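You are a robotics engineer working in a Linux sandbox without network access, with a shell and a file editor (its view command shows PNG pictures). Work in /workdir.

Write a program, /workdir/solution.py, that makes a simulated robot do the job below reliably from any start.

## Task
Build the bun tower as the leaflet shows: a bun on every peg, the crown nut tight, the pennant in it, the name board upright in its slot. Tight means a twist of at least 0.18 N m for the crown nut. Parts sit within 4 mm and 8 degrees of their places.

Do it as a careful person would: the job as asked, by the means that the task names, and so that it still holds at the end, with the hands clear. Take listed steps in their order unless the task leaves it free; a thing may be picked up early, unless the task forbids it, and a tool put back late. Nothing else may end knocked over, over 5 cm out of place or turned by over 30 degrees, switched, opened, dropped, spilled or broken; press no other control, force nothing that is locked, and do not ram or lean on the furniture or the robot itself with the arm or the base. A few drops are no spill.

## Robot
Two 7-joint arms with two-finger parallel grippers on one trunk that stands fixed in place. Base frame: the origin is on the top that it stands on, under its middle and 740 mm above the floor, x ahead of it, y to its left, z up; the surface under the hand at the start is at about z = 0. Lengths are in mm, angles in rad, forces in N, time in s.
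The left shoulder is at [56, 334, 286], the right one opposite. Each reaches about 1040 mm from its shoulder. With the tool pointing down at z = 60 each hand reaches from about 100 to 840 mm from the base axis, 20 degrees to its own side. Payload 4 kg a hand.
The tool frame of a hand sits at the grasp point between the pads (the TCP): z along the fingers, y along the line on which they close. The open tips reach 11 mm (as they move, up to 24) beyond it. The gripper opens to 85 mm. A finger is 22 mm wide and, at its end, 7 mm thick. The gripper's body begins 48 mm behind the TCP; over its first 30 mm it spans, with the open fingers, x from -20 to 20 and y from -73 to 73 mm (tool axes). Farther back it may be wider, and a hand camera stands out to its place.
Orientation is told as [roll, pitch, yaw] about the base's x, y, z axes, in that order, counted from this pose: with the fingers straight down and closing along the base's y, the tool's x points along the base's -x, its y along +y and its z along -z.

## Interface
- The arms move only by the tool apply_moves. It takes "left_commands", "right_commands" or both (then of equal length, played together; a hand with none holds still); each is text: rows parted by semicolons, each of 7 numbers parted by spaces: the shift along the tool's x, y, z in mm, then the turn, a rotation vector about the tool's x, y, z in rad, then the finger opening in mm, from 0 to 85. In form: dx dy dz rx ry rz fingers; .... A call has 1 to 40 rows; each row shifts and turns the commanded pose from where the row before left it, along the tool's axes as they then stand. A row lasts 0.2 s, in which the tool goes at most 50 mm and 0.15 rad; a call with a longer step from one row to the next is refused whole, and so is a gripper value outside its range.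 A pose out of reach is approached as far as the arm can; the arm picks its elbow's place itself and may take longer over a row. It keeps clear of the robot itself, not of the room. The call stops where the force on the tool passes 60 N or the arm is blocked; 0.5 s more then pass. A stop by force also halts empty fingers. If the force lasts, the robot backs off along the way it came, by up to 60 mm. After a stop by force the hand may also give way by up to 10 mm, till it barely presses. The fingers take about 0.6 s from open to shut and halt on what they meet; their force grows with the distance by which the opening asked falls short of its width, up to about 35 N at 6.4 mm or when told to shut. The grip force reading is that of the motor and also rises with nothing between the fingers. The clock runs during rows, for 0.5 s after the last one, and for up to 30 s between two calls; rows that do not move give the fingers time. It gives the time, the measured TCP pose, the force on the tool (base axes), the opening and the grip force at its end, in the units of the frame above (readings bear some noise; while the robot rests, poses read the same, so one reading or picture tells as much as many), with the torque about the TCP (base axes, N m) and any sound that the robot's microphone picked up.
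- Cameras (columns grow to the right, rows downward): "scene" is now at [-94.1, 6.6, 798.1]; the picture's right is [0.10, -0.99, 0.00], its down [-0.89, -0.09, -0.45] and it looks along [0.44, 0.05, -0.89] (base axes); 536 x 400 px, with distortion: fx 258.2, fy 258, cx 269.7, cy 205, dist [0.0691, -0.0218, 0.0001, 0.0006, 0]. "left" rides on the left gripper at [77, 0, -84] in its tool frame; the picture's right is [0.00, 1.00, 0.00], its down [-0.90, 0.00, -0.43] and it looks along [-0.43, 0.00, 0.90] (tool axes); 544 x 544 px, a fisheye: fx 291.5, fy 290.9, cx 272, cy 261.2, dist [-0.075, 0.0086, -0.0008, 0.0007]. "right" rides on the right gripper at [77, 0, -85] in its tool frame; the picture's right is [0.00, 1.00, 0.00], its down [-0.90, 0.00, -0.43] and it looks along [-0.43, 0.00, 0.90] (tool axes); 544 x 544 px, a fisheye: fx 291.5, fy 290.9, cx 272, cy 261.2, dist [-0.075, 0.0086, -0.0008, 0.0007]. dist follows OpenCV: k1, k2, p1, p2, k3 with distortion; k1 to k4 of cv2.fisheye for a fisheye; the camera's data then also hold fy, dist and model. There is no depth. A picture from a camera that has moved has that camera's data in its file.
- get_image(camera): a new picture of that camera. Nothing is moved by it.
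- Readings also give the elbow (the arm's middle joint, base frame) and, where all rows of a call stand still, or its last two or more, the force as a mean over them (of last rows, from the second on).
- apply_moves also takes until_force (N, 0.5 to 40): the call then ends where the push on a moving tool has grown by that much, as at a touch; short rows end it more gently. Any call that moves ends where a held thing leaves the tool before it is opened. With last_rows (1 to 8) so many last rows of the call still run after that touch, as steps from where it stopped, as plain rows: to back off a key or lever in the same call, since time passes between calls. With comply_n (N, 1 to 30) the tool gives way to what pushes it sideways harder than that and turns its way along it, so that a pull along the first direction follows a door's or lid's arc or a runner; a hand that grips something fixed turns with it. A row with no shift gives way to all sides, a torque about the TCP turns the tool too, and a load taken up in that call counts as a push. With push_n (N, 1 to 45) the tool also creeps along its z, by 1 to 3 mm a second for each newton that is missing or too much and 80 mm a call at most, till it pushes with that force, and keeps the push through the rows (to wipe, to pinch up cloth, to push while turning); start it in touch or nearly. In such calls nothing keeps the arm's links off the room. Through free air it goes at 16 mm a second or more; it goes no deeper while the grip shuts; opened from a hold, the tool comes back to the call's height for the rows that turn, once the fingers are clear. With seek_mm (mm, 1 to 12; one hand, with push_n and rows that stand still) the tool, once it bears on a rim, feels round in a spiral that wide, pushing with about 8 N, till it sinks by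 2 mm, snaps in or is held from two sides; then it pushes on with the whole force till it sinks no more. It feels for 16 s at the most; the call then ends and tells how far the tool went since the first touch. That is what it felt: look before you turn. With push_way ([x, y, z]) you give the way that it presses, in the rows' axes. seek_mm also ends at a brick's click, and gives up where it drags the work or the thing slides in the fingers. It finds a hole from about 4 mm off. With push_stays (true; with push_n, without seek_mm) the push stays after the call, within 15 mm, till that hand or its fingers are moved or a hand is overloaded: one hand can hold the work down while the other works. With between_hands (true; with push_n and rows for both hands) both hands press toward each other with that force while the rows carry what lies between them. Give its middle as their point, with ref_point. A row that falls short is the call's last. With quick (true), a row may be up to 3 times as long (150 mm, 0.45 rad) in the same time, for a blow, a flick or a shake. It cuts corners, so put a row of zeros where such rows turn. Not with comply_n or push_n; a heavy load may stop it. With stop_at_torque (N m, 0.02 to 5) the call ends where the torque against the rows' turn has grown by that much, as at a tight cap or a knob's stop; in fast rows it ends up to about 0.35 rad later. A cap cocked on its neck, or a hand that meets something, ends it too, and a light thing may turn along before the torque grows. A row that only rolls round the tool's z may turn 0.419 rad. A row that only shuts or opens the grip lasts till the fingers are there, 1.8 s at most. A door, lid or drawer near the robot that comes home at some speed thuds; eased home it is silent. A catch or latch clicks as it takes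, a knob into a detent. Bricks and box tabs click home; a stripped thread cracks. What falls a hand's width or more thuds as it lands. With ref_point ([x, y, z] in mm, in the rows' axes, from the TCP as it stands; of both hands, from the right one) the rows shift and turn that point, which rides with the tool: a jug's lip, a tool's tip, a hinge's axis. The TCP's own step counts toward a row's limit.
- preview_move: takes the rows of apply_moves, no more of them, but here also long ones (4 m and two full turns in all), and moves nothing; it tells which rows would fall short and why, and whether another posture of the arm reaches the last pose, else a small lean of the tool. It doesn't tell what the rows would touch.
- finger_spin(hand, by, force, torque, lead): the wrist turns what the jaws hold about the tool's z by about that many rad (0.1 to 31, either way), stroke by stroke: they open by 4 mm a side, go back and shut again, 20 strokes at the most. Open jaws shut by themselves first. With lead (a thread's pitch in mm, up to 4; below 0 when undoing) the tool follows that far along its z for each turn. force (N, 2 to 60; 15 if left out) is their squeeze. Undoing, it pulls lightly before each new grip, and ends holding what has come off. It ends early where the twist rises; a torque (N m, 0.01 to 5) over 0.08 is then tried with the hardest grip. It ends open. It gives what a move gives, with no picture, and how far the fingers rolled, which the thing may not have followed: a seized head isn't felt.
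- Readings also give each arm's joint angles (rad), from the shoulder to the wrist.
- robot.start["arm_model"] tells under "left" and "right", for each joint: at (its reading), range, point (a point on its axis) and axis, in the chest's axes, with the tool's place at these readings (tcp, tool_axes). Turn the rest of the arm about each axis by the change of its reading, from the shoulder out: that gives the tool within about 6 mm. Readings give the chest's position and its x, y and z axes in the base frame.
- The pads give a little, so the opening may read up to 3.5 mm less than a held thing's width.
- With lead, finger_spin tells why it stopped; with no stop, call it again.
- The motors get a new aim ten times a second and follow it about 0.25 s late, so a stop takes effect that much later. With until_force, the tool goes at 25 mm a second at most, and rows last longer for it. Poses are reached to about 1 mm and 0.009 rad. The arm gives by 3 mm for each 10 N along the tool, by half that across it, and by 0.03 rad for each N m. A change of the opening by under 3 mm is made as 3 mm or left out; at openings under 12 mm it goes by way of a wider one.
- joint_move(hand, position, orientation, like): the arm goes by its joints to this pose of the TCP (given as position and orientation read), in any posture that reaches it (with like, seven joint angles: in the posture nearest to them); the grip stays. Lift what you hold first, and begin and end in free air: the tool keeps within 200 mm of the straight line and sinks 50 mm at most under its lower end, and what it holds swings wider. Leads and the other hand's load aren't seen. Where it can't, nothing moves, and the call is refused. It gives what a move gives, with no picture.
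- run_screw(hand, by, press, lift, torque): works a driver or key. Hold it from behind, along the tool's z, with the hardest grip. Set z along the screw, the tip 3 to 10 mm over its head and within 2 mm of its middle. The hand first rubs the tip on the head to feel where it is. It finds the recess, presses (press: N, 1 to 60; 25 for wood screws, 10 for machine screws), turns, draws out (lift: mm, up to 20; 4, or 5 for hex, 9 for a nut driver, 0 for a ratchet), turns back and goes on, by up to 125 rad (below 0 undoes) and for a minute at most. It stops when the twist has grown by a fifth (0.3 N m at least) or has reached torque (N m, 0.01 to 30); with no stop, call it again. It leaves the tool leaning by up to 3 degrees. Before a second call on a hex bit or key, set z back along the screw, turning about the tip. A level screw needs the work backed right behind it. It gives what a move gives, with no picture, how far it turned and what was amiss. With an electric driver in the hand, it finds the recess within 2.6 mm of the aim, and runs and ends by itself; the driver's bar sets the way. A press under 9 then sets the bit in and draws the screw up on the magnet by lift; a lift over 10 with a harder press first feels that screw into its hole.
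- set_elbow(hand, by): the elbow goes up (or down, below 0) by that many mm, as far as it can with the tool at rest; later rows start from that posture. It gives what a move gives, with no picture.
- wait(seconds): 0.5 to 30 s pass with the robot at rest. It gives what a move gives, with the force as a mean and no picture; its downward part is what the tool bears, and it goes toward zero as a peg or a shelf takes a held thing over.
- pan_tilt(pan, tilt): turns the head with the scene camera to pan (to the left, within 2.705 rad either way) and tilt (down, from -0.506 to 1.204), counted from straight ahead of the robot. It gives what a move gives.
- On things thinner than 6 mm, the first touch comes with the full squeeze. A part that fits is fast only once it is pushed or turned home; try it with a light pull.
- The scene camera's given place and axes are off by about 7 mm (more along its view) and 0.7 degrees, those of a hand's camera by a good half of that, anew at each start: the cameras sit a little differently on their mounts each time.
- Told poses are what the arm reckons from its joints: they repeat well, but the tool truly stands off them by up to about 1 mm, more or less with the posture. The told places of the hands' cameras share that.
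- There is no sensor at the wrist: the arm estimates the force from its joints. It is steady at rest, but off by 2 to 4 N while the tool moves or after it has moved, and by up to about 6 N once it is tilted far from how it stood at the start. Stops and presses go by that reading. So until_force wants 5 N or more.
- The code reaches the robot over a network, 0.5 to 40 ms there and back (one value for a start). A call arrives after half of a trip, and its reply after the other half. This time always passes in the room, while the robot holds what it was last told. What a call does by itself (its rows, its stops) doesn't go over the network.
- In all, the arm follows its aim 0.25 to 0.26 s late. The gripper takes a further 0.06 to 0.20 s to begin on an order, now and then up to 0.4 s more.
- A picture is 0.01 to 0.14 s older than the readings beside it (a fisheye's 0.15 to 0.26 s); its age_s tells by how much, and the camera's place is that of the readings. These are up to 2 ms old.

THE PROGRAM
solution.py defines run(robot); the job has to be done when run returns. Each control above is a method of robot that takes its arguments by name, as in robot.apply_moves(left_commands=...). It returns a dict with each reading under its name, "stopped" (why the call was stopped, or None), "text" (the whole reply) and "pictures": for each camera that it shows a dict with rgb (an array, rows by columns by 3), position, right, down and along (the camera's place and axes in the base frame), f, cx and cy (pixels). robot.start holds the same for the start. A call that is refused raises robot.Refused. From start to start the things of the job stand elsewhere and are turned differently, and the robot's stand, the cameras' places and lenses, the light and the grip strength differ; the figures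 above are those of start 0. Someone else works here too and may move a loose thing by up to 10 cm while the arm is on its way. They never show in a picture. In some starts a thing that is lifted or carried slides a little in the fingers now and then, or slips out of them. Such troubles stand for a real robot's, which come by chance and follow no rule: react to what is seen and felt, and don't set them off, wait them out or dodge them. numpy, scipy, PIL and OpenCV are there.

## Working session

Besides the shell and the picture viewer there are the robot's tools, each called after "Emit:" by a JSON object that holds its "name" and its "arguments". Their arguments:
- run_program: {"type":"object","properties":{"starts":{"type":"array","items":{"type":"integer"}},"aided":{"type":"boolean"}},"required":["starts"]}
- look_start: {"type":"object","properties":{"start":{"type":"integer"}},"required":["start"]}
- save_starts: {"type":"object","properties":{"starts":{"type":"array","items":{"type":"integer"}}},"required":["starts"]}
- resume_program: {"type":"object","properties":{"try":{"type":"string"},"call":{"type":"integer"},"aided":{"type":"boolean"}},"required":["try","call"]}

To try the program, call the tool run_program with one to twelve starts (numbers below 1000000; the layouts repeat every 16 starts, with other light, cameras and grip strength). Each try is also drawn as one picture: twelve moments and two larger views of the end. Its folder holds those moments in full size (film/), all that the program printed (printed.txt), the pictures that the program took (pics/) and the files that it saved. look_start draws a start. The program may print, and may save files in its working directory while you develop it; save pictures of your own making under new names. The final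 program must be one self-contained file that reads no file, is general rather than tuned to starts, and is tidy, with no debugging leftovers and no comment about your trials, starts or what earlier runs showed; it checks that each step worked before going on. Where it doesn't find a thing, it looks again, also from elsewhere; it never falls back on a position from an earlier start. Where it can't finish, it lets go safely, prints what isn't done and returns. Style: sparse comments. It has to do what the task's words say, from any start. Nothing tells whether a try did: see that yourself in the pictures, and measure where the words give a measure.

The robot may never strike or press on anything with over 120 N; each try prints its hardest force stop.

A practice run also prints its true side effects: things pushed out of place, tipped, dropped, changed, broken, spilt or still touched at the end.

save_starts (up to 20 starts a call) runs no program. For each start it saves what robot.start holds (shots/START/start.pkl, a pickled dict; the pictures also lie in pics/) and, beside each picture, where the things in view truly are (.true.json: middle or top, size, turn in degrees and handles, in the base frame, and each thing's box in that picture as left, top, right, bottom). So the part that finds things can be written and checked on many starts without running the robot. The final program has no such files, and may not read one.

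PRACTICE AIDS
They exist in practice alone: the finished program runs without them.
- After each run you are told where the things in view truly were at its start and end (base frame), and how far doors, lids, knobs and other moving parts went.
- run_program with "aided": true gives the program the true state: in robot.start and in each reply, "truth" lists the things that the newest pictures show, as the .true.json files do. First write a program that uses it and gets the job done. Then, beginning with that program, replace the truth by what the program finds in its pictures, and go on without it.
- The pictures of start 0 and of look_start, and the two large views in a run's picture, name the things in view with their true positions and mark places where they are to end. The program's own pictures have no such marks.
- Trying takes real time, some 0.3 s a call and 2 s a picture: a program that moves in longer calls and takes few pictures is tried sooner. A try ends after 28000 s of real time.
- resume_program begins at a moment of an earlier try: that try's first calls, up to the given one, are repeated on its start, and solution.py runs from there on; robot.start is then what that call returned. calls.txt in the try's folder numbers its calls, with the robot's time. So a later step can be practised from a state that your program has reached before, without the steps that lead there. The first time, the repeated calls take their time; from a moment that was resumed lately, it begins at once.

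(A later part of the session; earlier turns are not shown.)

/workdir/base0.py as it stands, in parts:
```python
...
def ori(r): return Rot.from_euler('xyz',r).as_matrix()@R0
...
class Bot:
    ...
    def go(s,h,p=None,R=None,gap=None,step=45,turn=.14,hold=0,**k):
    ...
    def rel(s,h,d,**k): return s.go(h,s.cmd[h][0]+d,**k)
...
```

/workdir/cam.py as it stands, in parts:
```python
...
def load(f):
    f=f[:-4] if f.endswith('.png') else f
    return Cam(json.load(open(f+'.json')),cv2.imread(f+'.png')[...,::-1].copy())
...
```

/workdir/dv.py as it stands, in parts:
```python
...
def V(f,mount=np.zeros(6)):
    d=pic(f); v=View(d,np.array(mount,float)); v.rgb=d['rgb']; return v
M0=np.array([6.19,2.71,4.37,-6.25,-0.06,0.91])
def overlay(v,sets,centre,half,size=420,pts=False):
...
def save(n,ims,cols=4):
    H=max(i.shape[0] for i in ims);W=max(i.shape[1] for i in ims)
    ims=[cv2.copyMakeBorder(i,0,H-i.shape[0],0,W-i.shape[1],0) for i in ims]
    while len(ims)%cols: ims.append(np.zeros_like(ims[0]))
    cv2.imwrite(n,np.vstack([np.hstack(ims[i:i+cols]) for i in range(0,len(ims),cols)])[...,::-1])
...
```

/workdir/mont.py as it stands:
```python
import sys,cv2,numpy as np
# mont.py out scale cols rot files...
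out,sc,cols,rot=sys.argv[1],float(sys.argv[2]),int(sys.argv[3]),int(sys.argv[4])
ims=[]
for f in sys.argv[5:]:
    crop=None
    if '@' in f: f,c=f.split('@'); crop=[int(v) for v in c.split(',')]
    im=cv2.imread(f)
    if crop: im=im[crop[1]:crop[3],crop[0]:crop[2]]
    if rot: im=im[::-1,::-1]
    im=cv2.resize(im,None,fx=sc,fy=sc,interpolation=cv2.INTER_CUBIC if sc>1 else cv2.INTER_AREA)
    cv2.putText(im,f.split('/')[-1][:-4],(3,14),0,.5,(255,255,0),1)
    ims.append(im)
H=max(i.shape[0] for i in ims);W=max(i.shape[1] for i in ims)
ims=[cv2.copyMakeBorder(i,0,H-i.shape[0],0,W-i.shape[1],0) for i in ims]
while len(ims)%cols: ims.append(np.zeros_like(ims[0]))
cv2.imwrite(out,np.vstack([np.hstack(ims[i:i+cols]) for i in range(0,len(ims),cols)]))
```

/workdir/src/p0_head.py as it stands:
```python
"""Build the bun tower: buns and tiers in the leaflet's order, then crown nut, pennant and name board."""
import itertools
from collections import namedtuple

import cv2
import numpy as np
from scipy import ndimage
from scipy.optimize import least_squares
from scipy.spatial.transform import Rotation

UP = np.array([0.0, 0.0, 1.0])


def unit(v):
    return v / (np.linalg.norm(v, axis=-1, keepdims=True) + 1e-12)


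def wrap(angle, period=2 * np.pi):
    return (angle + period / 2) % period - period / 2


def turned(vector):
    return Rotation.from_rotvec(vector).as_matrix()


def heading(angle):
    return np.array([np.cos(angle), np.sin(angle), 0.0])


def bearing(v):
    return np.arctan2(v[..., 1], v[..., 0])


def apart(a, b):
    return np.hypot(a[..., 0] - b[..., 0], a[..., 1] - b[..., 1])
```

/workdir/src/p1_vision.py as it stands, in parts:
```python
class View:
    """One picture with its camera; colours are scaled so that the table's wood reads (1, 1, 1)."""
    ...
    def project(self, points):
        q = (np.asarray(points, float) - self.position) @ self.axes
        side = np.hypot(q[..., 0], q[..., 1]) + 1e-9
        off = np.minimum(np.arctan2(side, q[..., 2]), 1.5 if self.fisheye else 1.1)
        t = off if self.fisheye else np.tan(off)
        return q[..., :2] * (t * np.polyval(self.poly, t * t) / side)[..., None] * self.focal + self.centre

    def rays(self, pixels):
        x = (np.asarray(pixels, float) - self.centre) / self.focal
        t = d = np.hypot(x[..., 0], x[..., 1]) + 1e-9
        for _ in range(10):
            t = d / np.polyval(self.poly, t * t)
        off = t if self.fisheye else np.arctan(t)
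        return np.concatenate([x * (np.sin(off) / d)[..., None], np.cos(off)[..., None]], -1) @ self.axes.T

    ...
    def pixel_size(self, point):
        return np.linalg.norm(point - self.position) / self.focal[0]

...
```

```bash
cd /workdir && sed -i 's/^M0=.*/M0=np.array([5.72,3.42,4.64,-4.85,2.72,0.15]); MOLD=np.array([6.19,2.71,4.37,-6.25,-0.06,0.91])/' dv.py && cat >> dv.py <<'EOF'
def unclick(v,centre,half,size,uv):
    c=v.project(centre); r=max(half/v.pixel_size(centre),8); s=size/(2*r)
    return c-(np.array(uv,float)-size/2)/s
def tri(obs):
    A=np.zeros((3,3));b=np.zeros(3)
    for v,u in obs:
        d=v.rays(u); M=I-np.outer(d,d); A+=M; b+=M@v.position
    p=np.linalg.solve(A,b)
    return p,[round(float(np.linalg.norm(np.cross(v.rays(u),p-v.position))),1) for v,u in obs]
EOF
cat > t7.py <<'EOF'
from dv import *
F={'058':'004','018':'003','063':'004','053':'004','068':'004','016':'003'}
C={'boardL':{'058':(76,210),'018':(71,238),'063':(69,242),'068':(200,103),'016':(81,229)},
'boardR':{'058':(301,213),'018':(297,231),'063':(298,260),'068':(275,265),'016':(297,210)},
'knob':{'058':(420,132),'018':(428,185),'063':(436,261),'068':(320,302),'016':(409,138)},
'socket':{'058':(396,255),'018':(391,245),'053':(316,388),'068':(318,373),'016':(403,258)},
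'flag':{'058':(377,138),'018':(383,96),'063':(409,112),'068':(463,294)},
'plateBL':{'063':(92,183),'018':(89,214),'068':(259,146)},
'plateFL':{'063':(87,290),'018':(86,322),'058':(72,340),'068':(153,175)},
'plateFR':{'063':(415,309),'018':(417,308),'058':(433,330),'068':(273,446)},
'wallFR':{'058':(316,287),'018':(309,277),'016':(320,286)},
}
for n,d in C.items():
    obs=[]
    for k,uv in d.items():
        f=f'runs/{F[k]}_start0/pics/{k}_right'
        obs.append((V(f,M0),unclick(V(f,MOLD),np.array([470,-210,30.]),85,520,uv)))
    p,e=tri(obs); print(n,p.round(1),e)
EOF
python3 t7.py
cat > t8.py <<'EOF'
from dv import *
best=[]
p=np.array([290,-20,15.])
for f in sorted(glob.glob('runs/00[3-7]_start0/pics/*right.png')):
    v=V(f,M0); u=v.project(p)
    if np.all(abs(u-272)<235): best.append((np.linalg.norm(v.position-p),f))
best.sort()
print([(round(d),f[5:8],f[-13:-10]) for d,f in best[:16]])
save('v/a.png',[overlay(V(f,M0),[],p,60,size=400) for d,f in best[:12]],4)
EOF
python3 t8.py
```

```text
boardL [ 468.4 -153.2   51.3] [0.8, 1.9, 0.8, 1.1, 0.9]
boardR [ 473.4 -222.4   49.1] [0.6, 1.9, 0.9, 2.3, 0.4]
knob [ 476.8 -255.5   77. ] [0.7, 2.5, 0.4, 1.4, 0.8]
socket [ 474.7 -254.9   24.8] [1.0, 1.8, 2.4, 1.0, 1.4]
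flag [ 521.6 -252.3   43.9] [1.2, 2.3, 0.3, 1.5]
plateBL [ 489.2 -143.     8.2] [0.7, 2.2, 1.9]
plateFL [ 446.2 -144.1    4.7] [0.5, 2.8, 1.7, 1.6]
plateFR [ 454.4 -268.4    5. ] [0.9, 2.2, 1.0, 0.5]
wallFR [ 466.9 -227.9   19.7] [0.5, 1.4, 1.0]
[(143, '007', '017'), (143, '007', '015'), (156, '007', '013'), (179, '006', '035'), (179, '006', '028'), (197, '007', '049'), (205, '007', '007'), (205, '007', '020'), (213, '005', '042'), (213, '005', '049'), (220, '006', '026'), (242, '006', '038'), (249, '004', '035'), (257, '005', '020'), (262, '005', '040'), (262, '006', '058')]
```

View /workdir/v/a.png

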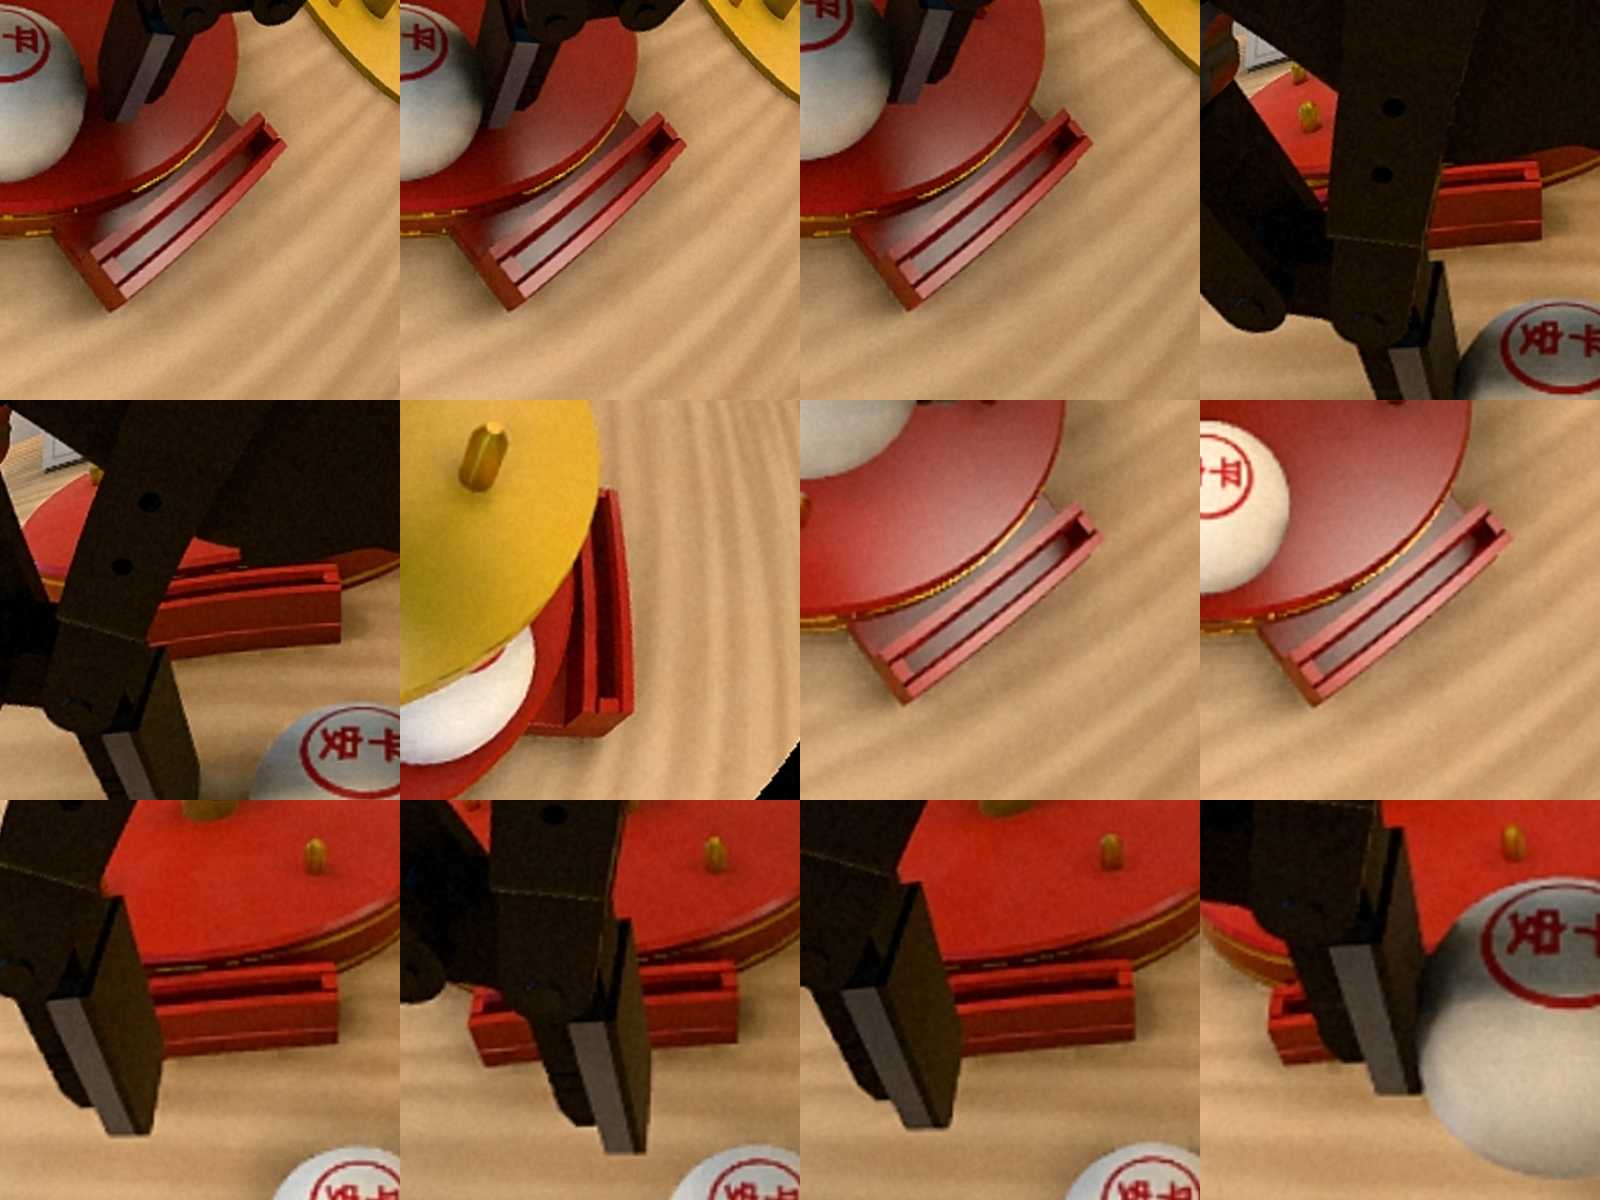

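```bash
cd /workdir && cat base0.py > solution.py && cat >> solution.py <<'EOF'
def run(robot):
    b=Bot(robot); h='right'; b.gap[h]=42
    def pic(): b.go(h,hold=1); b.pic(h)
    A=np.array([391.6,-10.3])
    b.go(h,[*A,290]); pic()
    R=ori([0,0,np.radians(-86)]); b.go(h,[430,-150,290],ori([0,0,-2.9])); b.go(h,[475.5,-255.3,170],R,gap=35); pic()
    b.go(h,[475.5,-255.3,87]); pic(); b.go(h,gap=0); pic(); b.rel(h,[0,0,30],step=10); b.rel(h,[0,0,60]); pic()
    R=ori([0,0,np.radians(-172)]); b.go(h,[475,-255,330]); b.go(h,[*A,330],R); pic(); b.go(h,[*A,297]); pic()
    b.go(h,[*A,255],step=3,until_force=6); pic(); b.go(h,gap=35); pic(); b.rel(h,[0,0,70]); pic()
    R=ori([0,-.2,np.radians(4)]); B=np.array([470.8,-188,0])
    b.go(h,[440,-150,340],ori([0,0,-1.4])); b.go(h,B+[0,0,150],R,gap=85); pic(); b.go(h,B+[-2,0,47]); pic(); b.go(h,gap=0); pic(); b.rel(h,[0,0,25],step=8); b.rel(h,[0,0,60]); pic()
    S=np.array([*(A-105*np.array([np.cos(.14),np.sin(.14)])),0]); R=ori([0,-.2,.14])
    b.go(h,[330,-190,150]); b.go(h,S+[-30,0,130],R); pic(); b.go(h,S+[-2,0,75]); pic(); b.go(h,S+[-2,0,35],step=3,until_force=6); pic(); b.go(h,gap=85); pic(); b.rel(h,[-20,0,80]); pic()
EOF
```

```text
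(no output)
```

Emit:
{"name": "resume_program", "arguments": {"try": "011_start0", "call": 133}}

```text
start 0: the program ran to its end; ended at 388 s after 63 calls; force stops 0; side effects: none; picture: runs/013_start0/film.png
truly, at the start (base frame, mm): bun tower base middle [384.0, -12.0, 92.0], turned -85.0 degrees; wide tower tier middle [315.0, -244.0, 26.0], turned -62.0 degrees; small tower tier middle [580.0, -403.0, 26.0], turned 44.0 degrees; model bun middle [341.0, 328.0, 16.0], turned -162.0 degrees; model bun middle [217.0, 109.0, 16.0], turned -27.0 degrees; model bun middle [265.0, 371.0, 16.0], turned -176.0 degrees; model bun middle [337.0, 140.0, 16.0], turned 77.0 degrees; model bun middle [195.0, 417.0, 16.0], turned 80.0 degrees; model bun middle [455.0, 193.0, 16.0], turned -79.0 degrees; model bun middle [339.0, 252.0, 16.0], turned -21.0 degrees; model bun middle [219.0, 287.0, 16.0], turned -28.0 degrees; model bun middle [216.0, -65.0, 16.0], turned 177.0 degrees; model bun middle [433.0, 272.0, 16.0], turned -22.0 degrees; model bun middle [570.0, 419.0, 16.0], turned 172.0 degrees; model bun middle [536.0, 237.0, 16.0], turned -3.0 degrees; pennant middle [494.0, -254.0, 43.0], turned 4.0 degrees
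truly, at the end (base frame, mm): bun tower base middle [381.0, -12.0, 92.0], turned -82.0 degrees; wide tower tier middle [392.0, -11.0, 96.0], turned -59.0 degrees; small tower tier middle [391.0, -10.0, 148.0], turned 48.0 degrees; model bun middle [341.0, 328.0, 16.0], turned -162.0 degrees; model bun middle [217.0, 109.0, 16.0], turned -27.0 degrees; model bun middle [265.0, 371.0, 16.0], turned -176.0 degrees; model bun middle [337.0, 140.0, 16.0], turned 77.0 degrees; model bun middle [195.0, 417.0, 16.0], turned 80.0 degrees; model bun middle [455.0, 193.0, 16.0], turned -79.0 degrees; model bun middle [339.0, 252.0, 16.0], turned -21.0 degrees; model bun middle [219.0, 287.0, 16.0], turned -28.0 degrees; model bun middle [335.0, 20.0, 40.0], turned 153.0 degrees; model bun middle [433.0, 272.0, 16.0], turned -22.0 degrees; model bun middle [570.0, 419.0, 16.0], turned 172.0 degrees; model bun middle [536.0, 237.0, 16.0], turned -3.0 degrees; pennant middle [394.0, -33.0, 223.0], turned -83.0 degrees
```

```bash
cd /workdir && cat runs/013_start0/log.txt | cut -c1-170 | uniq -w 25; python3 mont.py v/a.png 1.0 6 1 $(for f in $(ls runs/013_start0/pics/*right.png | tail -n +2); do echo $f@122,110,422,450; done)
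```

```text
r [391.6 -10.3 290. ] err [-0.2  0.   0.1] [ 2 -1  0] F [0.4, -1.8, 0.5] g 42.6 0.1  M [0.14, 0.22, -0.07] t 331.2 0.8
r [ 430. -150.  290.] err [-0.4 -0.3 -0.2] [ 2  3 -1] F [-0.6, -2.1, 0.9] g 42.6 0.0  M [0.26, 0.0, -0.1] t 333.8 1.7
r [ 475.5 -255.3  170. ] err [ 0.1  0.1 -0.3] [-2  0  4] F [0.6, -0.9, 0.0] g 35.3 0.1  M [0.1, 0.19, -0.02] t 336.3 2.5
r [ 475.5 -255.3   87. ] err [-0.5  0.3 -0.2] [-2  0  0] F [-1.3, -0.8, 0.1] g 35.3 0.0  M [0.04, -0.17, -0.06] t 338.1 1.0
r [ 475.5 -255.3  117. ] err [-0.2 -0.2  0.7] [-2 -2  0] F [1.3, -0.4, -0.3] g 12.9 34.8  M [0.0, 0.14, -0.14] t 342.2 1.4
r [ 475.5 -255.3  177. ] err [-0.2 -0.3  1.2] [-2 -2  0] F [-0.7, -0.6, -1.1] g 12.9 34.7  M [0.04, -0.05, -0.02] t 343.1 1.0
r [ 475. -255.  330.] err [-0.4  0.1  0.1] [-2 -2  0] F [0.9, -1.7, 0.7] g 12.9 34.8  M [0.28, 0.27, -0.06] t 345.4 2.1
r [391.6 -10.3 330. ] err [-0.6  0.6 -0.5] [-4  1  0] F [1.6, -1.2, -1.2] g 12.9 34.9  M [0.16, 0.26, -0.15] t 348.1 2.8
r [391.6 -10.3 297. ] err [-0.5 -0.4 -0.2] [0 2 2] F [0.2, 0.6, 0.4] g 12.9 34.8  M [-0.12, -0.06, -0.05] t 349.8 0.9
r [391.6 -10.3 255. ] err [ 0.   1.  13.6] [-3  4  4] F [0.1, -1.7, -0.6] g 12.9 35.2 stopped in row 12 (right hand): the force on the tool changed by as mu M [0.25, -0.0
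r [391.6  -9.3 268.6] err [ 0.  -1.1 -0.1] [ 0 -2 -2] F [0.3, -1.7, -1.1] g 12.9 34.4  M [0.22, 0.01, 0.03] t 354.5 1.6
r [391.6  -9.3 338.6] err [-0.5 -1.1  0.5] [ 3 -4  0] F [1.0, -2.3, -1.0] g 35.3 0.1  M [0.29, 0.05, 0.02] t 357.7 0.8
r [ 440. -150.  340.] err [-1.1 -1.7  0.1] [ 3 -2 -5] F [0.7, -2.7, -0.1] g 35.3 0.2  M [0.3, 0.24, -0.06] t 361.5 2.2
r [ 470.8 -188.   150. ] err [ 0.2 -0.7  0.1] [ 0 -4  2] F [-0.2, -1.4, 1.3] g 85.1 0.1  M [0.06, 0.05, -0.02] t 364.2 2.1
r [ 468.8 -188.    47. ] err [ 0.  -0.8 -0.3] [ 0 -4 -2] F [0.9, 0.3, -0.8] g 85.1 0.0  M [-0.09, 0.24, -0.16] t 366.2 1.1
r [ 468.8 -188.    72. ] err [ 0.1 -1.   0.9] [ 0 -6 -2] F [0.1, -0.9, 0.4] g 69.9 34.5  M [0.06, 0.11, -0.04] t 371.0 1.7
r [ 468.8 -188.   132. ] err [-0.4 -1.1  1. ] [ 0 -4 -2] F [0.3, -1.4, -0.6] g 69.9 34.9  M [0.09, 0.12, -0.08] t 371.9 1.2
r [ 330. -190.  150.] err [-0.5 -0.9 -0.4] [-2 -6  0] F [-0.4, -0.5, 0.8] g 69.9 34.8  M [0.1, -0.02, -0.14] t 374.3 1.7
r [257.6 -25.  130. ] err [ 0.7 -1.  -0.1] [ 3 -7 -3] F [0.9, 0.2, 0.7] g 69.9 34.7  M [-0.05, 0.27, -0.17] t 376.5 2.8
r [285.6 -25.   75. ] err [ 1.1 -1.  -0.7] [ 3 -6 -3] F [2.1, 0.2, 1.7] g 69.9 34.8  M [-0.13, 0.38, -0.1] t 379.1 1.1
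r [285.6 -25.   35. ] err [ 1.7 -0.4 12.5] [  2 -13   3] F [3.8, -0.2, 2.0] g 69.9 34.7 stopped in row 12 (right hand): the force on the tool changed by as mu M [-0.05, 0
r [287.3 -25.4  47.5] err [0. 0. 0.] [0 0 0] F [3.9, -0.2, 2.0] g 69.9 34.2  M [-0.05, 0.09, -0.04] t 383.8 2.2
r [267.3 -25.4 127.5] err [-1.  -0.7  0.5] [ 3  7 -9] F [-0.4, 0.1, -0.3] g 85.1 0.1  M [-0.03, -0.03, -0.1] t 386.7 1.7
```

View /workdir/v/a.png

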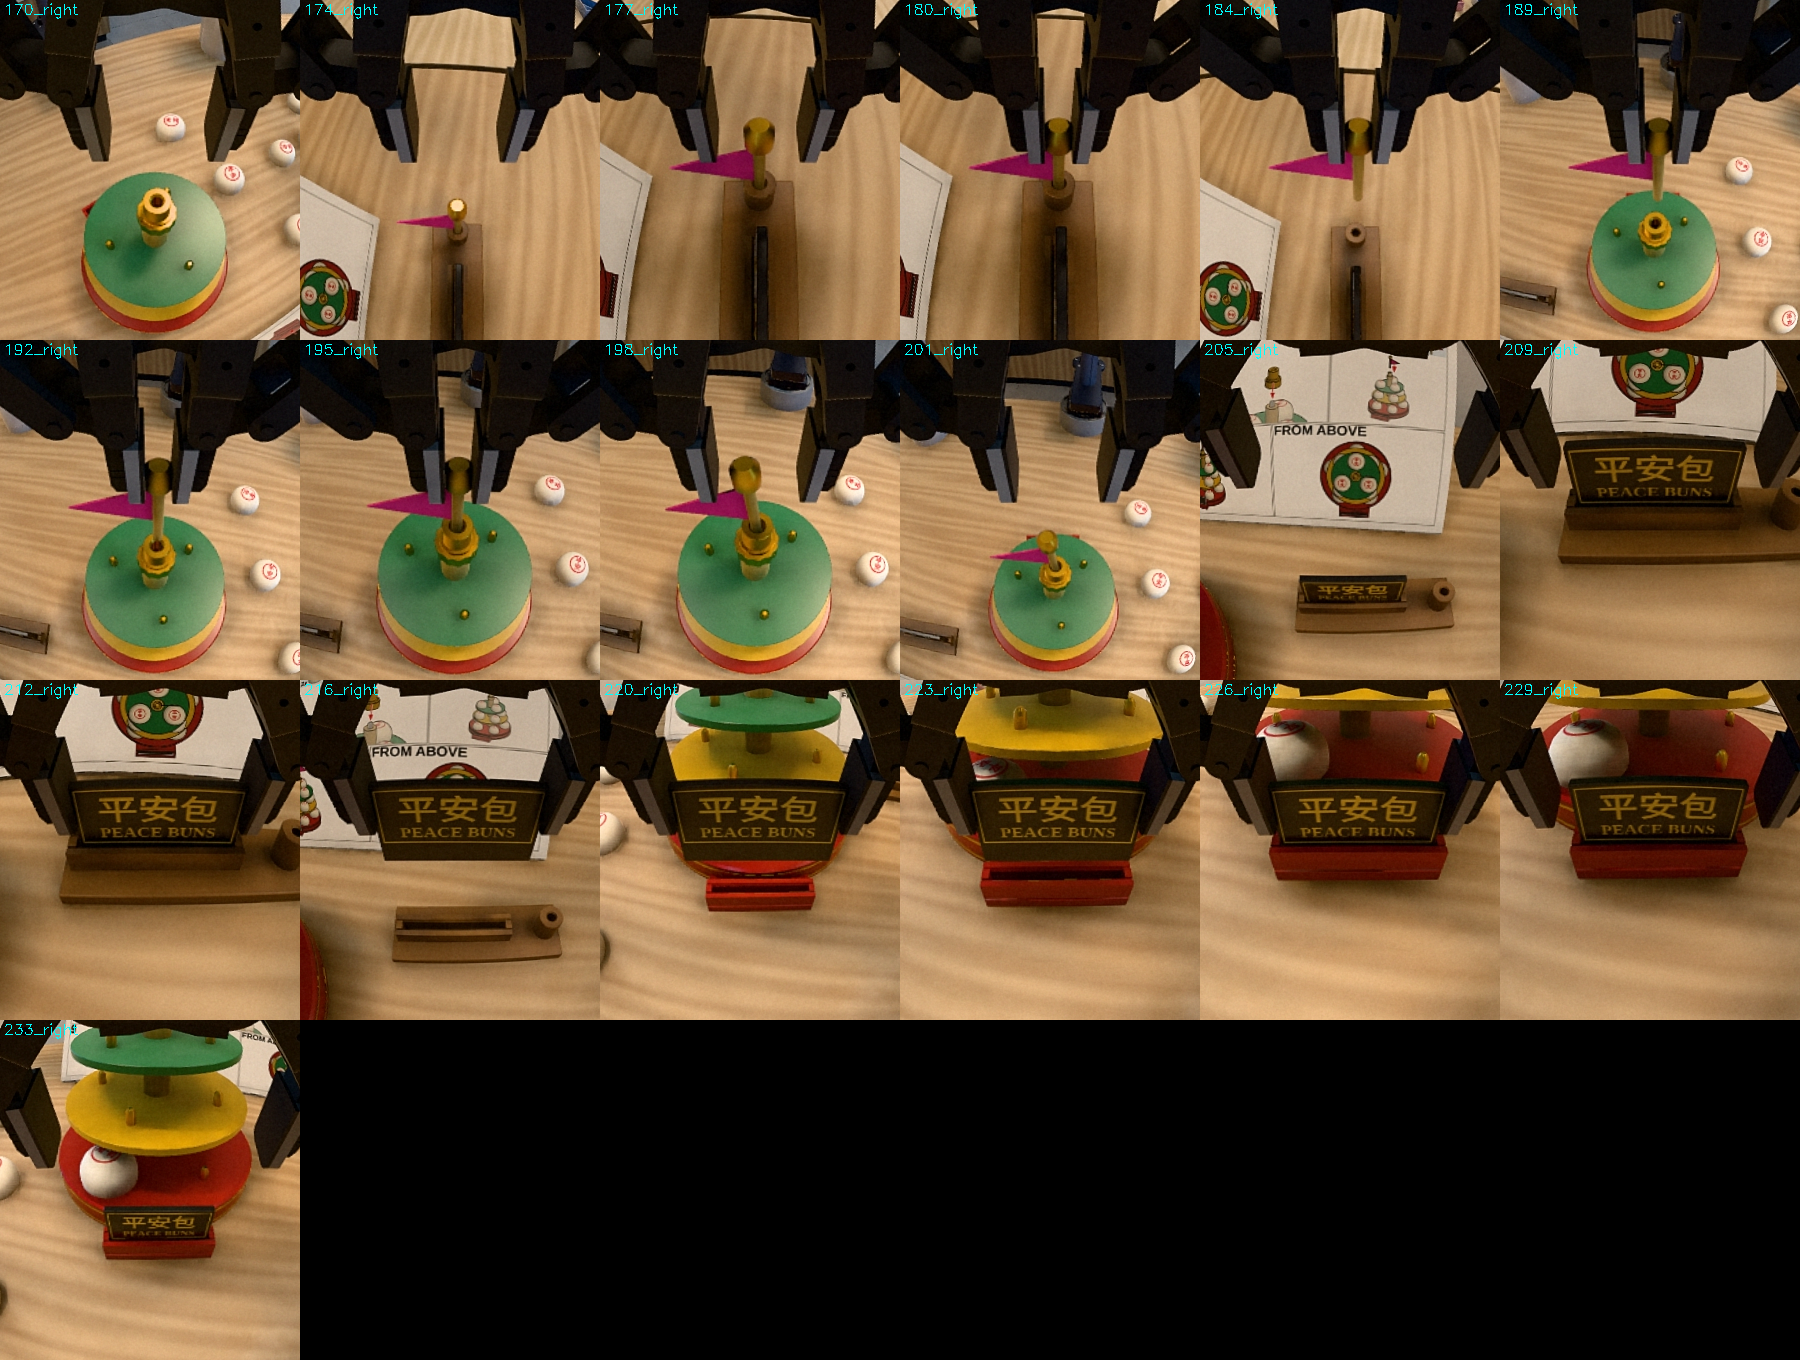

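```bash
cd /workdir
python3 - <<'EOF'
import pickle,numpy as np
s=pickle.load(open('/workdir/shots/0/start.pkl','rb'))
print(list(s.keys()))
m=s['arm_model']['right']
print(m if not isinstance(m,dict) else {k:v for k,v in m.items()})
for n in range(16):
    s=pickle.load(open(f'/workdir/shots/{n}/start.pkl','rb'))
    print(n,s['left_position'],s['right_position'],s['right_orientation'],s['chest position'],s['chest axes'][0], s['left_finger_gap'])
EOF
python3 mont.py v/a.png 1.0 3 1 runs/003_start0/pics/000_right.png runs/013_start0/pics/205_right.png shots/5/pics/000_left.png
```

```text
['stopped', 'text', 't', 'left_position', 'left_orientation', 'left_force', 'left_moment', 'left_finger_gap', 'left_finger_force', 'left_joint angles', 'left_elbow', 'right_position', 'right_orientation', 'right_force', 'right_moment', 'right_finger_gap', 'right_finger_force', 'right_joint angles', 'right_elbow', 'chest position', 'chest axes', 'head pan, tilt', 'pictures', 'arm_model']
{'at': [0.5695, 0.26599, -0.18937, 1.53921, 0.04992, 1.34129, 2.37801], 'range': [[-3.05433, 3.05433], [-2.19911, 2.19911], [-3.05433, 3.05433], [0.03491, 2.53073], [-3.05433, 3.05433], [-2.04204, 2.04204], [-3.05433, 3.05433]], 'point': [[60.0, -330.0, -128.3], [62.9, -334.5, 0.0], [112.9, -310.1, 203.0], [155.1, -275.6, 406.3], [297.4, -130.6, 359.2], [371.7, -59.1, 335.1], [371.5, -58.8, 167.6]], 'axis': [[0.0, 0.0, 1.0], [-0.5392, 0.8422, 0.0], [-0.2214, -0.1417, -0.9648], [-0.6825, 0.7292, 0.0495], [-0.7032, -0.6736, 0.2276], [-0.6916, 0.7223, 0.001], [0.0008, -0.0007, 1.0]], 'slides': [False, False, False, False, False, False, False], 'tcp': [371.4, -58.7, 25.6], 'tool_axes': [[-1.0, -0.0001, 0.0008], [-0.0001, 1.0, 0.0007], [-0.0008, 0.0007, -1.0]]}
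0 [456.9, 294.6, 332.7] [371.4, -58.6, 311.3] [0.0, 0.0, 0.0] [0.0, 0.1, 285.7] [1.0, 0.0003, 0.0] 85.1
1 [444.1, 119.0, 275.8] [429.6, -333.0, 244.5] [0.0, -0.002, -0.002] [0.0, -0.1, 285.8] [1.0, -0.0004, 0.0] 85.1
2 [428.7, 167.4, 343.0] [423.9, -177.8, 340.4] [0.002, 0.0, -0.002] [0.1, -0.1, 285.6] [1.0, -0.0005, 0.0] 85.2
3 [427.5, 171.1, 296.2] [489.7, -236.5, 253.7] [0.0, 0.0, -0.002] [0.0, 0.0, 285.9] [1.0, 0.0002, 0.0] 85.1
4 [490.7, 233.9, 254.9] [440.0, -133.7, 250.4] [0.0, 0.0, 0.0] [0.0, 0.0, 285.7] [1.0, 0.0004, 0.0] 85.3
5 [374.9, -33.8, 261.0] [448.2, -529.4, 292.0] [0.0, 0.002, -0.001] [0.1, 0.1, 285.9] [1.0, -0.0003, 0.0] 85.1
6 [393.2, 237.0, 353.3] [441.0, -131.7, 266.2] [0.0, 0.0, -0.002] [-0.1, 0.2, 285.8] [1.0, -0.0002, 0.0] 85.0
7 [485.1, 246.3, 300.5] [433.7, -150.0, 286.6] [0.002, 0.0, 0.0] [-0.1, 0.1, 285.7] [1.0, 0.0, 0.0] 85.3
8 [395.1, 235.2, 336.4] [435.7, -145.4, 300.2] [0.0, 0.0, 0.0] [-0.1, 0.1, 285.7] [1.0, 0.0, 0.0] 85.2
9 [452.9, -79.5, 329.2] [356.0, -484.8, 336.4] [0.0, 0.0, 0.002] [0.0, 0.0, 285.7] [1.0, -0.0001, 0.0] 85.2
10 [455.2, 296.3, 263.7] [438.3, -137.4, 271.2] [0.0, 0.0, 0.002] [-0.1, 0.1, 285.8] [1.0, 0.0, 0.0] 85.3
11 [529.7, 335.4, 248.9] [365.1, -89.9, 336.5] [0.0, 0.0, 0.0] [-0.2, -0.3, 285.9] [1.0, 0.0, 0.0] 85.2
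12 [511.4, 363.0, 268.9] [438.3, -139.3, 310.4] [0.0, 0.0, 0.0] [-0.0, -0.1, 285.8] [1.0, 0.0003, 0.0] 85.1
13 [484.9, 246.1, 335.2] [430.6, -161.1, 307.7] [-0.002, -0.007, 0.002] [-0.1, 0.1, 285.8] [1.0, 0.0002, 0.0] 85.2
14 [400.3, 226.1, 291.1] [446.7, -109.5, 306.2] [0.0, -0.002, 0.0] [0.1, -0.1, 285.9] [1.0, 0.0, 0.0] 85.3
15 [543.7, -1.9, 302.0] [433.5, -553.2, 244.4] [0.0, 0.0, 0.0] [-0.1, 0.1, 285.8] [1.0, -0.0002, 0.0] 85.1
```

View /workdir/v/a.png

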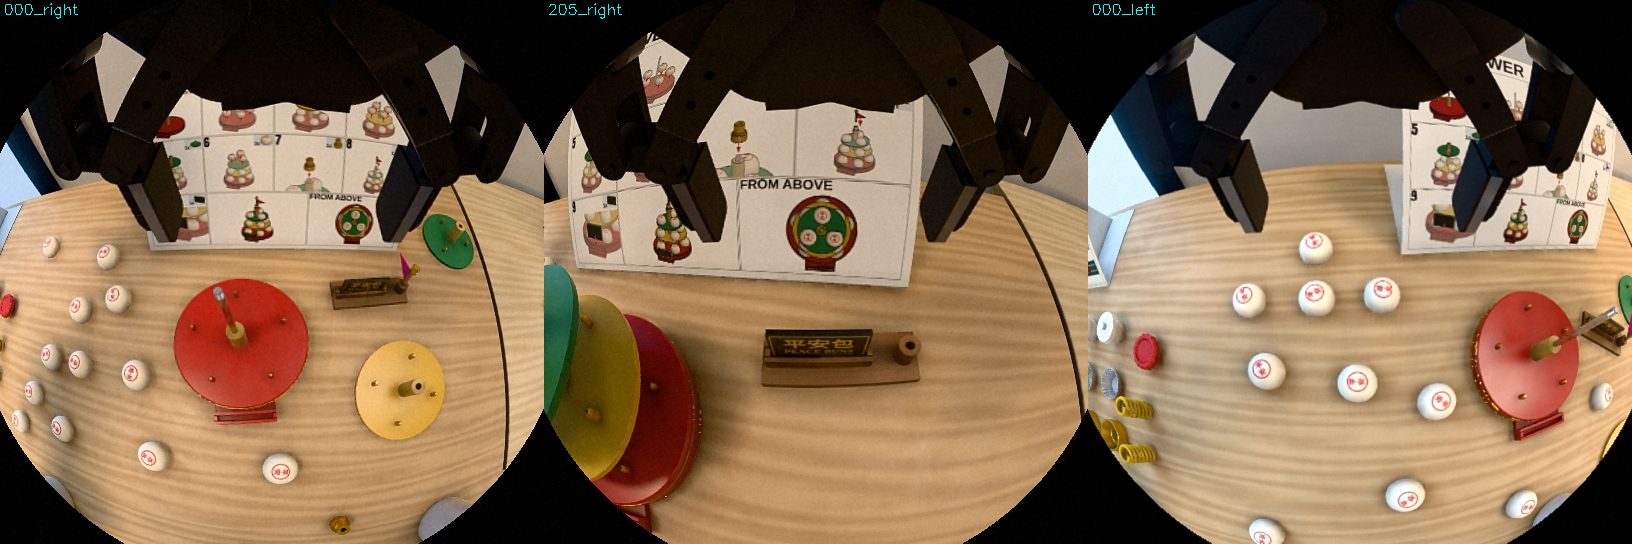

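```bash
cd /workdir && cat > src/p2_arm.py <<'EOF'
Pose = namedtuple("Pose", "position rotation")
FINGERS_DOWN = np.diag([-1.0, 1.0, -1.0])
WRIST, NEAREST, FARTHEST = 309.5, 262.0, 715.0


class Setback(Exception):
    """A step went wrong in a way that is worth a fresh look and another try."""


def tool_axes(facing, lean=0.0):
    """Fingers down, the camera on the side `facing`, the wrist leaning to that side by `lean`."""
    out = heading(facing)
    x, z = np.cos(lean) * out - np.sin(lean) * UP, -np.sin(lean) * out - np.cos(lean) * UP
    return np.array([x, np.cross(z, x), z]).T


def rotation_vector(rotation):
    return Rotation.from_matrix(rotation).as_rotvec()


def shifted(pose, by):
    return Pose(pose.position + by, pose.rotation)


class Arm:
    def __init__(self, robot, name):
        self.robot, self.name = robot, name
        self.inward = 1 if name == "right" else -1
        self.shoulder = np.array([60.0, -330.0 * self.inward, 286.0])
        self.mount = np.zeros(6)
        self.opening = 85.0
        self.read(robot.start)
        self.aim = self.pose

    def read(self, reply):
        self.reply = reply
        rotation = Rotation.from_euler("xyz", reply[self.name + "_orientation"]).as_matrix() @ FINGERS_DOWN
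        self.pose = Pose(np.array(reply[self.name + "_position"], float), rotation)
        self.gap = reply[self.name + "_finger_gap"]
        self.force = np.array(reply[self.name + "_force"], float)

    def polar(self, pose):
        """The wrist's azimuth and distance from the shoulder's axis, and the hand's turn against that azimuth."""
        wrist = pose.position - WRIST * pose.rotation[:, 2] - self.shoulder
        return bearing(wrist), np.hypot(*wrist[:2]), wrap(bearing(pose.rotation[:, 0]) - bearing(wrist))

    def reaches(self, pose):
        wrist = pose.position - WRIST * pose.rotation[:, 2] - self.shoulder
        return NEAREST < np.linalg.norm(wrist) < FARTHEST and np.hypot(*wrist[:2]) > 150 and abs(bearing(wrist)) < 2.2

    def station(self, azimuth, radius, turn, z):
        azimuth, turn = azimuth * self.inward, turn * self.inward
        position = self.shoulder + radius * heading(azimuth)
        return Pose(np.array([*position[:2], z]), tool_axes(azimuth + turn))

    def rows(self, poses, step):
        rows, (position, rotation) = [], self.aim
        for pose in poses:
            shift, turn = pose.position - position, rotation_vector(rotation.T @ pose.rotation)
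            count = int(np.ceil(max(np.linalg.norm(shift) / step, np.linalg.norm(turn) / 0.145, 1e-6)))
            for _ in range(count):
                rows.append((*(shift @ rotation / count), *(turn / count)))
                rotation = rotation @ turned(turn / count)
            position = pose.position
        return rows

    def text(self, rows):
        return ";".join(" ".join(f"{value:.5f}" for value in (*row, self.opening)) for row in rows)

    def move(self, *poses, step=45.0, rest=0, **options):
        """Go through the poses in straight lines; False if the arm was stopped or fell short."""
        rows = self.rows(poses, step) + [(0,) * 6] * rest
        for first in range(0, len(rows), 40):
            self.read(self.robot.apply_moves(**{self.name + "_commands": self.text(rows[first:first + 40])}, **options))
            if self.reply["stopped"] or "out of reach" in self.reply["text"]:
                self.aim = self.pose
                return False
        self.aim = poses[-1] if poses else self.aim
        if "push_n" in options or np.linalg.norm(self.pose.position - self.aim.position) > 3.5:
            self.aim = self.pose
        return True

    def fingers(self, opening):
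        self.opening = opening
        self.move(rest=2)

    def path(self, goal, height):
        """Up to `height`, round the shoulder without winding the wrist past its stop, and down to the goal."""
        ends = []
        for pose in (self.aim, goal):
            azimuth, radius, turn = self.polar(pose)
            tilt = rotation_vector(tool_axes(azimuth + turn).T @ pose.rotation)
            ends.append(np.array([azimuth, radius, turn, *tilt]))
        wound = self.inward * self.reply[self.name + "_joint angles"][6]
        ends[0][2] = wound + wrap(ends[0][2] - wound)
        nearest = ends[0][2] + wrap(ends[1][2] - ends[0][2])
        ends[1][2] = nearest if abs(nearest) < 3.3 else ends[1][2]
        change = ends[1] - ends[0]
        sweep = abs(change[0] + change[2]) + np.linalg.norm(change[3:])
        count = int(max(sweep / 0.14, np.hypot(change[0] * max(ends[0][1], ends[1][1]), change[1]) / 43)) + 1
        poses = []
        for azimuth, radius, turn, *tilt in np.linspace(*ends, count + 1):
            rotation = tool_axes(azimuth + turn) @ turned(tilt)
            rise = height - WRIST * rotation[2, 2] - self.shoulder[2]
            radius = min(radius, np.sqrt(FARTHEST ** 2 - rise ** 2))
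            poses.append(Pose(self.shoulder + radius * heading(azimuth) + rise * UP + WRIST * rotation[:, 2], rotation))
        return poses + [goal]

    def picture(self):
        return View(self.robot.get_image(camera=self.name)["pictures"][self.name], self.mount)
EOF
cat > devlog.py <<'EOF'


import time as _time
_LOG = open('log.txt', 'w', buffering=1)
np.set_printoptions(precision=1, suppress=True, linewidth=200)
def log(*a): print(*a, file=_LOG)
_move = Arm.move
def _logged(self, *poses, **k):
    ok = _move(self, *poses, **k)
    goal = poses[-1] if poses else self.aim
    std = ('position','orientation','force','moment','finger_gap','finger_force','joint angles','elbow','mean force')
    ex = [l for l in self.reply['text'].split('\n') if not l.startswith(tuple(a+'_'+b+':' for a in('left','right') for b in std)+('chest','head','t:','left joints','right joints','truth'))]
    e = np.array(self.reply[self.name+'_elbow'])
    log(f"  {self.reply['t']:.0f}", self.name[0], goal.position, 'err', self.pose.position-goal.position, (rotation_vector(self.pose.rotation@goal.rotation.T)*1000).round().astype(int),
        'F', self.force, 'g', self.gap, 'q3 %.1f q7 %.1f' % tuple(self.reply[self.name+'_joint angles'][i] for i in (2, 6)), {a: b for a, b in k.items() if a not in ('rest', 'step')} or '', ' | '.join(l[:110] for l in ex))
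    return ok
Arm.move = _logged
EOF
cat src/p0_head.py src/p1_vision.py src/p2_arm.py devlog.py > solution.py && cat >> solution.py <<'EOF'
def run(robot):
    L,R=Arm(robot,'left'),Arm(robot,'right')
    for a in (L,R): a.move(Pose(np.array([*a.aim.position[:2],345]),a.aim.rotation))
    for a,sts in ((L,[(.65,430,-2.3,340),(.15,540,0,320),(-.2,380,2.2,340),(-1.3,400,1.5,380)]),(R,[(.9,420,2.2,340),(.55,560,.3,320),(0,380,-2.,340),(-.55,520,0,320),(-1.1,380,2.,340)])):
        for st in sts:
            g=a.station(*st); a.move(*a.path(g,max(340,st[3])),rest=2); a.picture()
EOF
```

```text
(no output)
```

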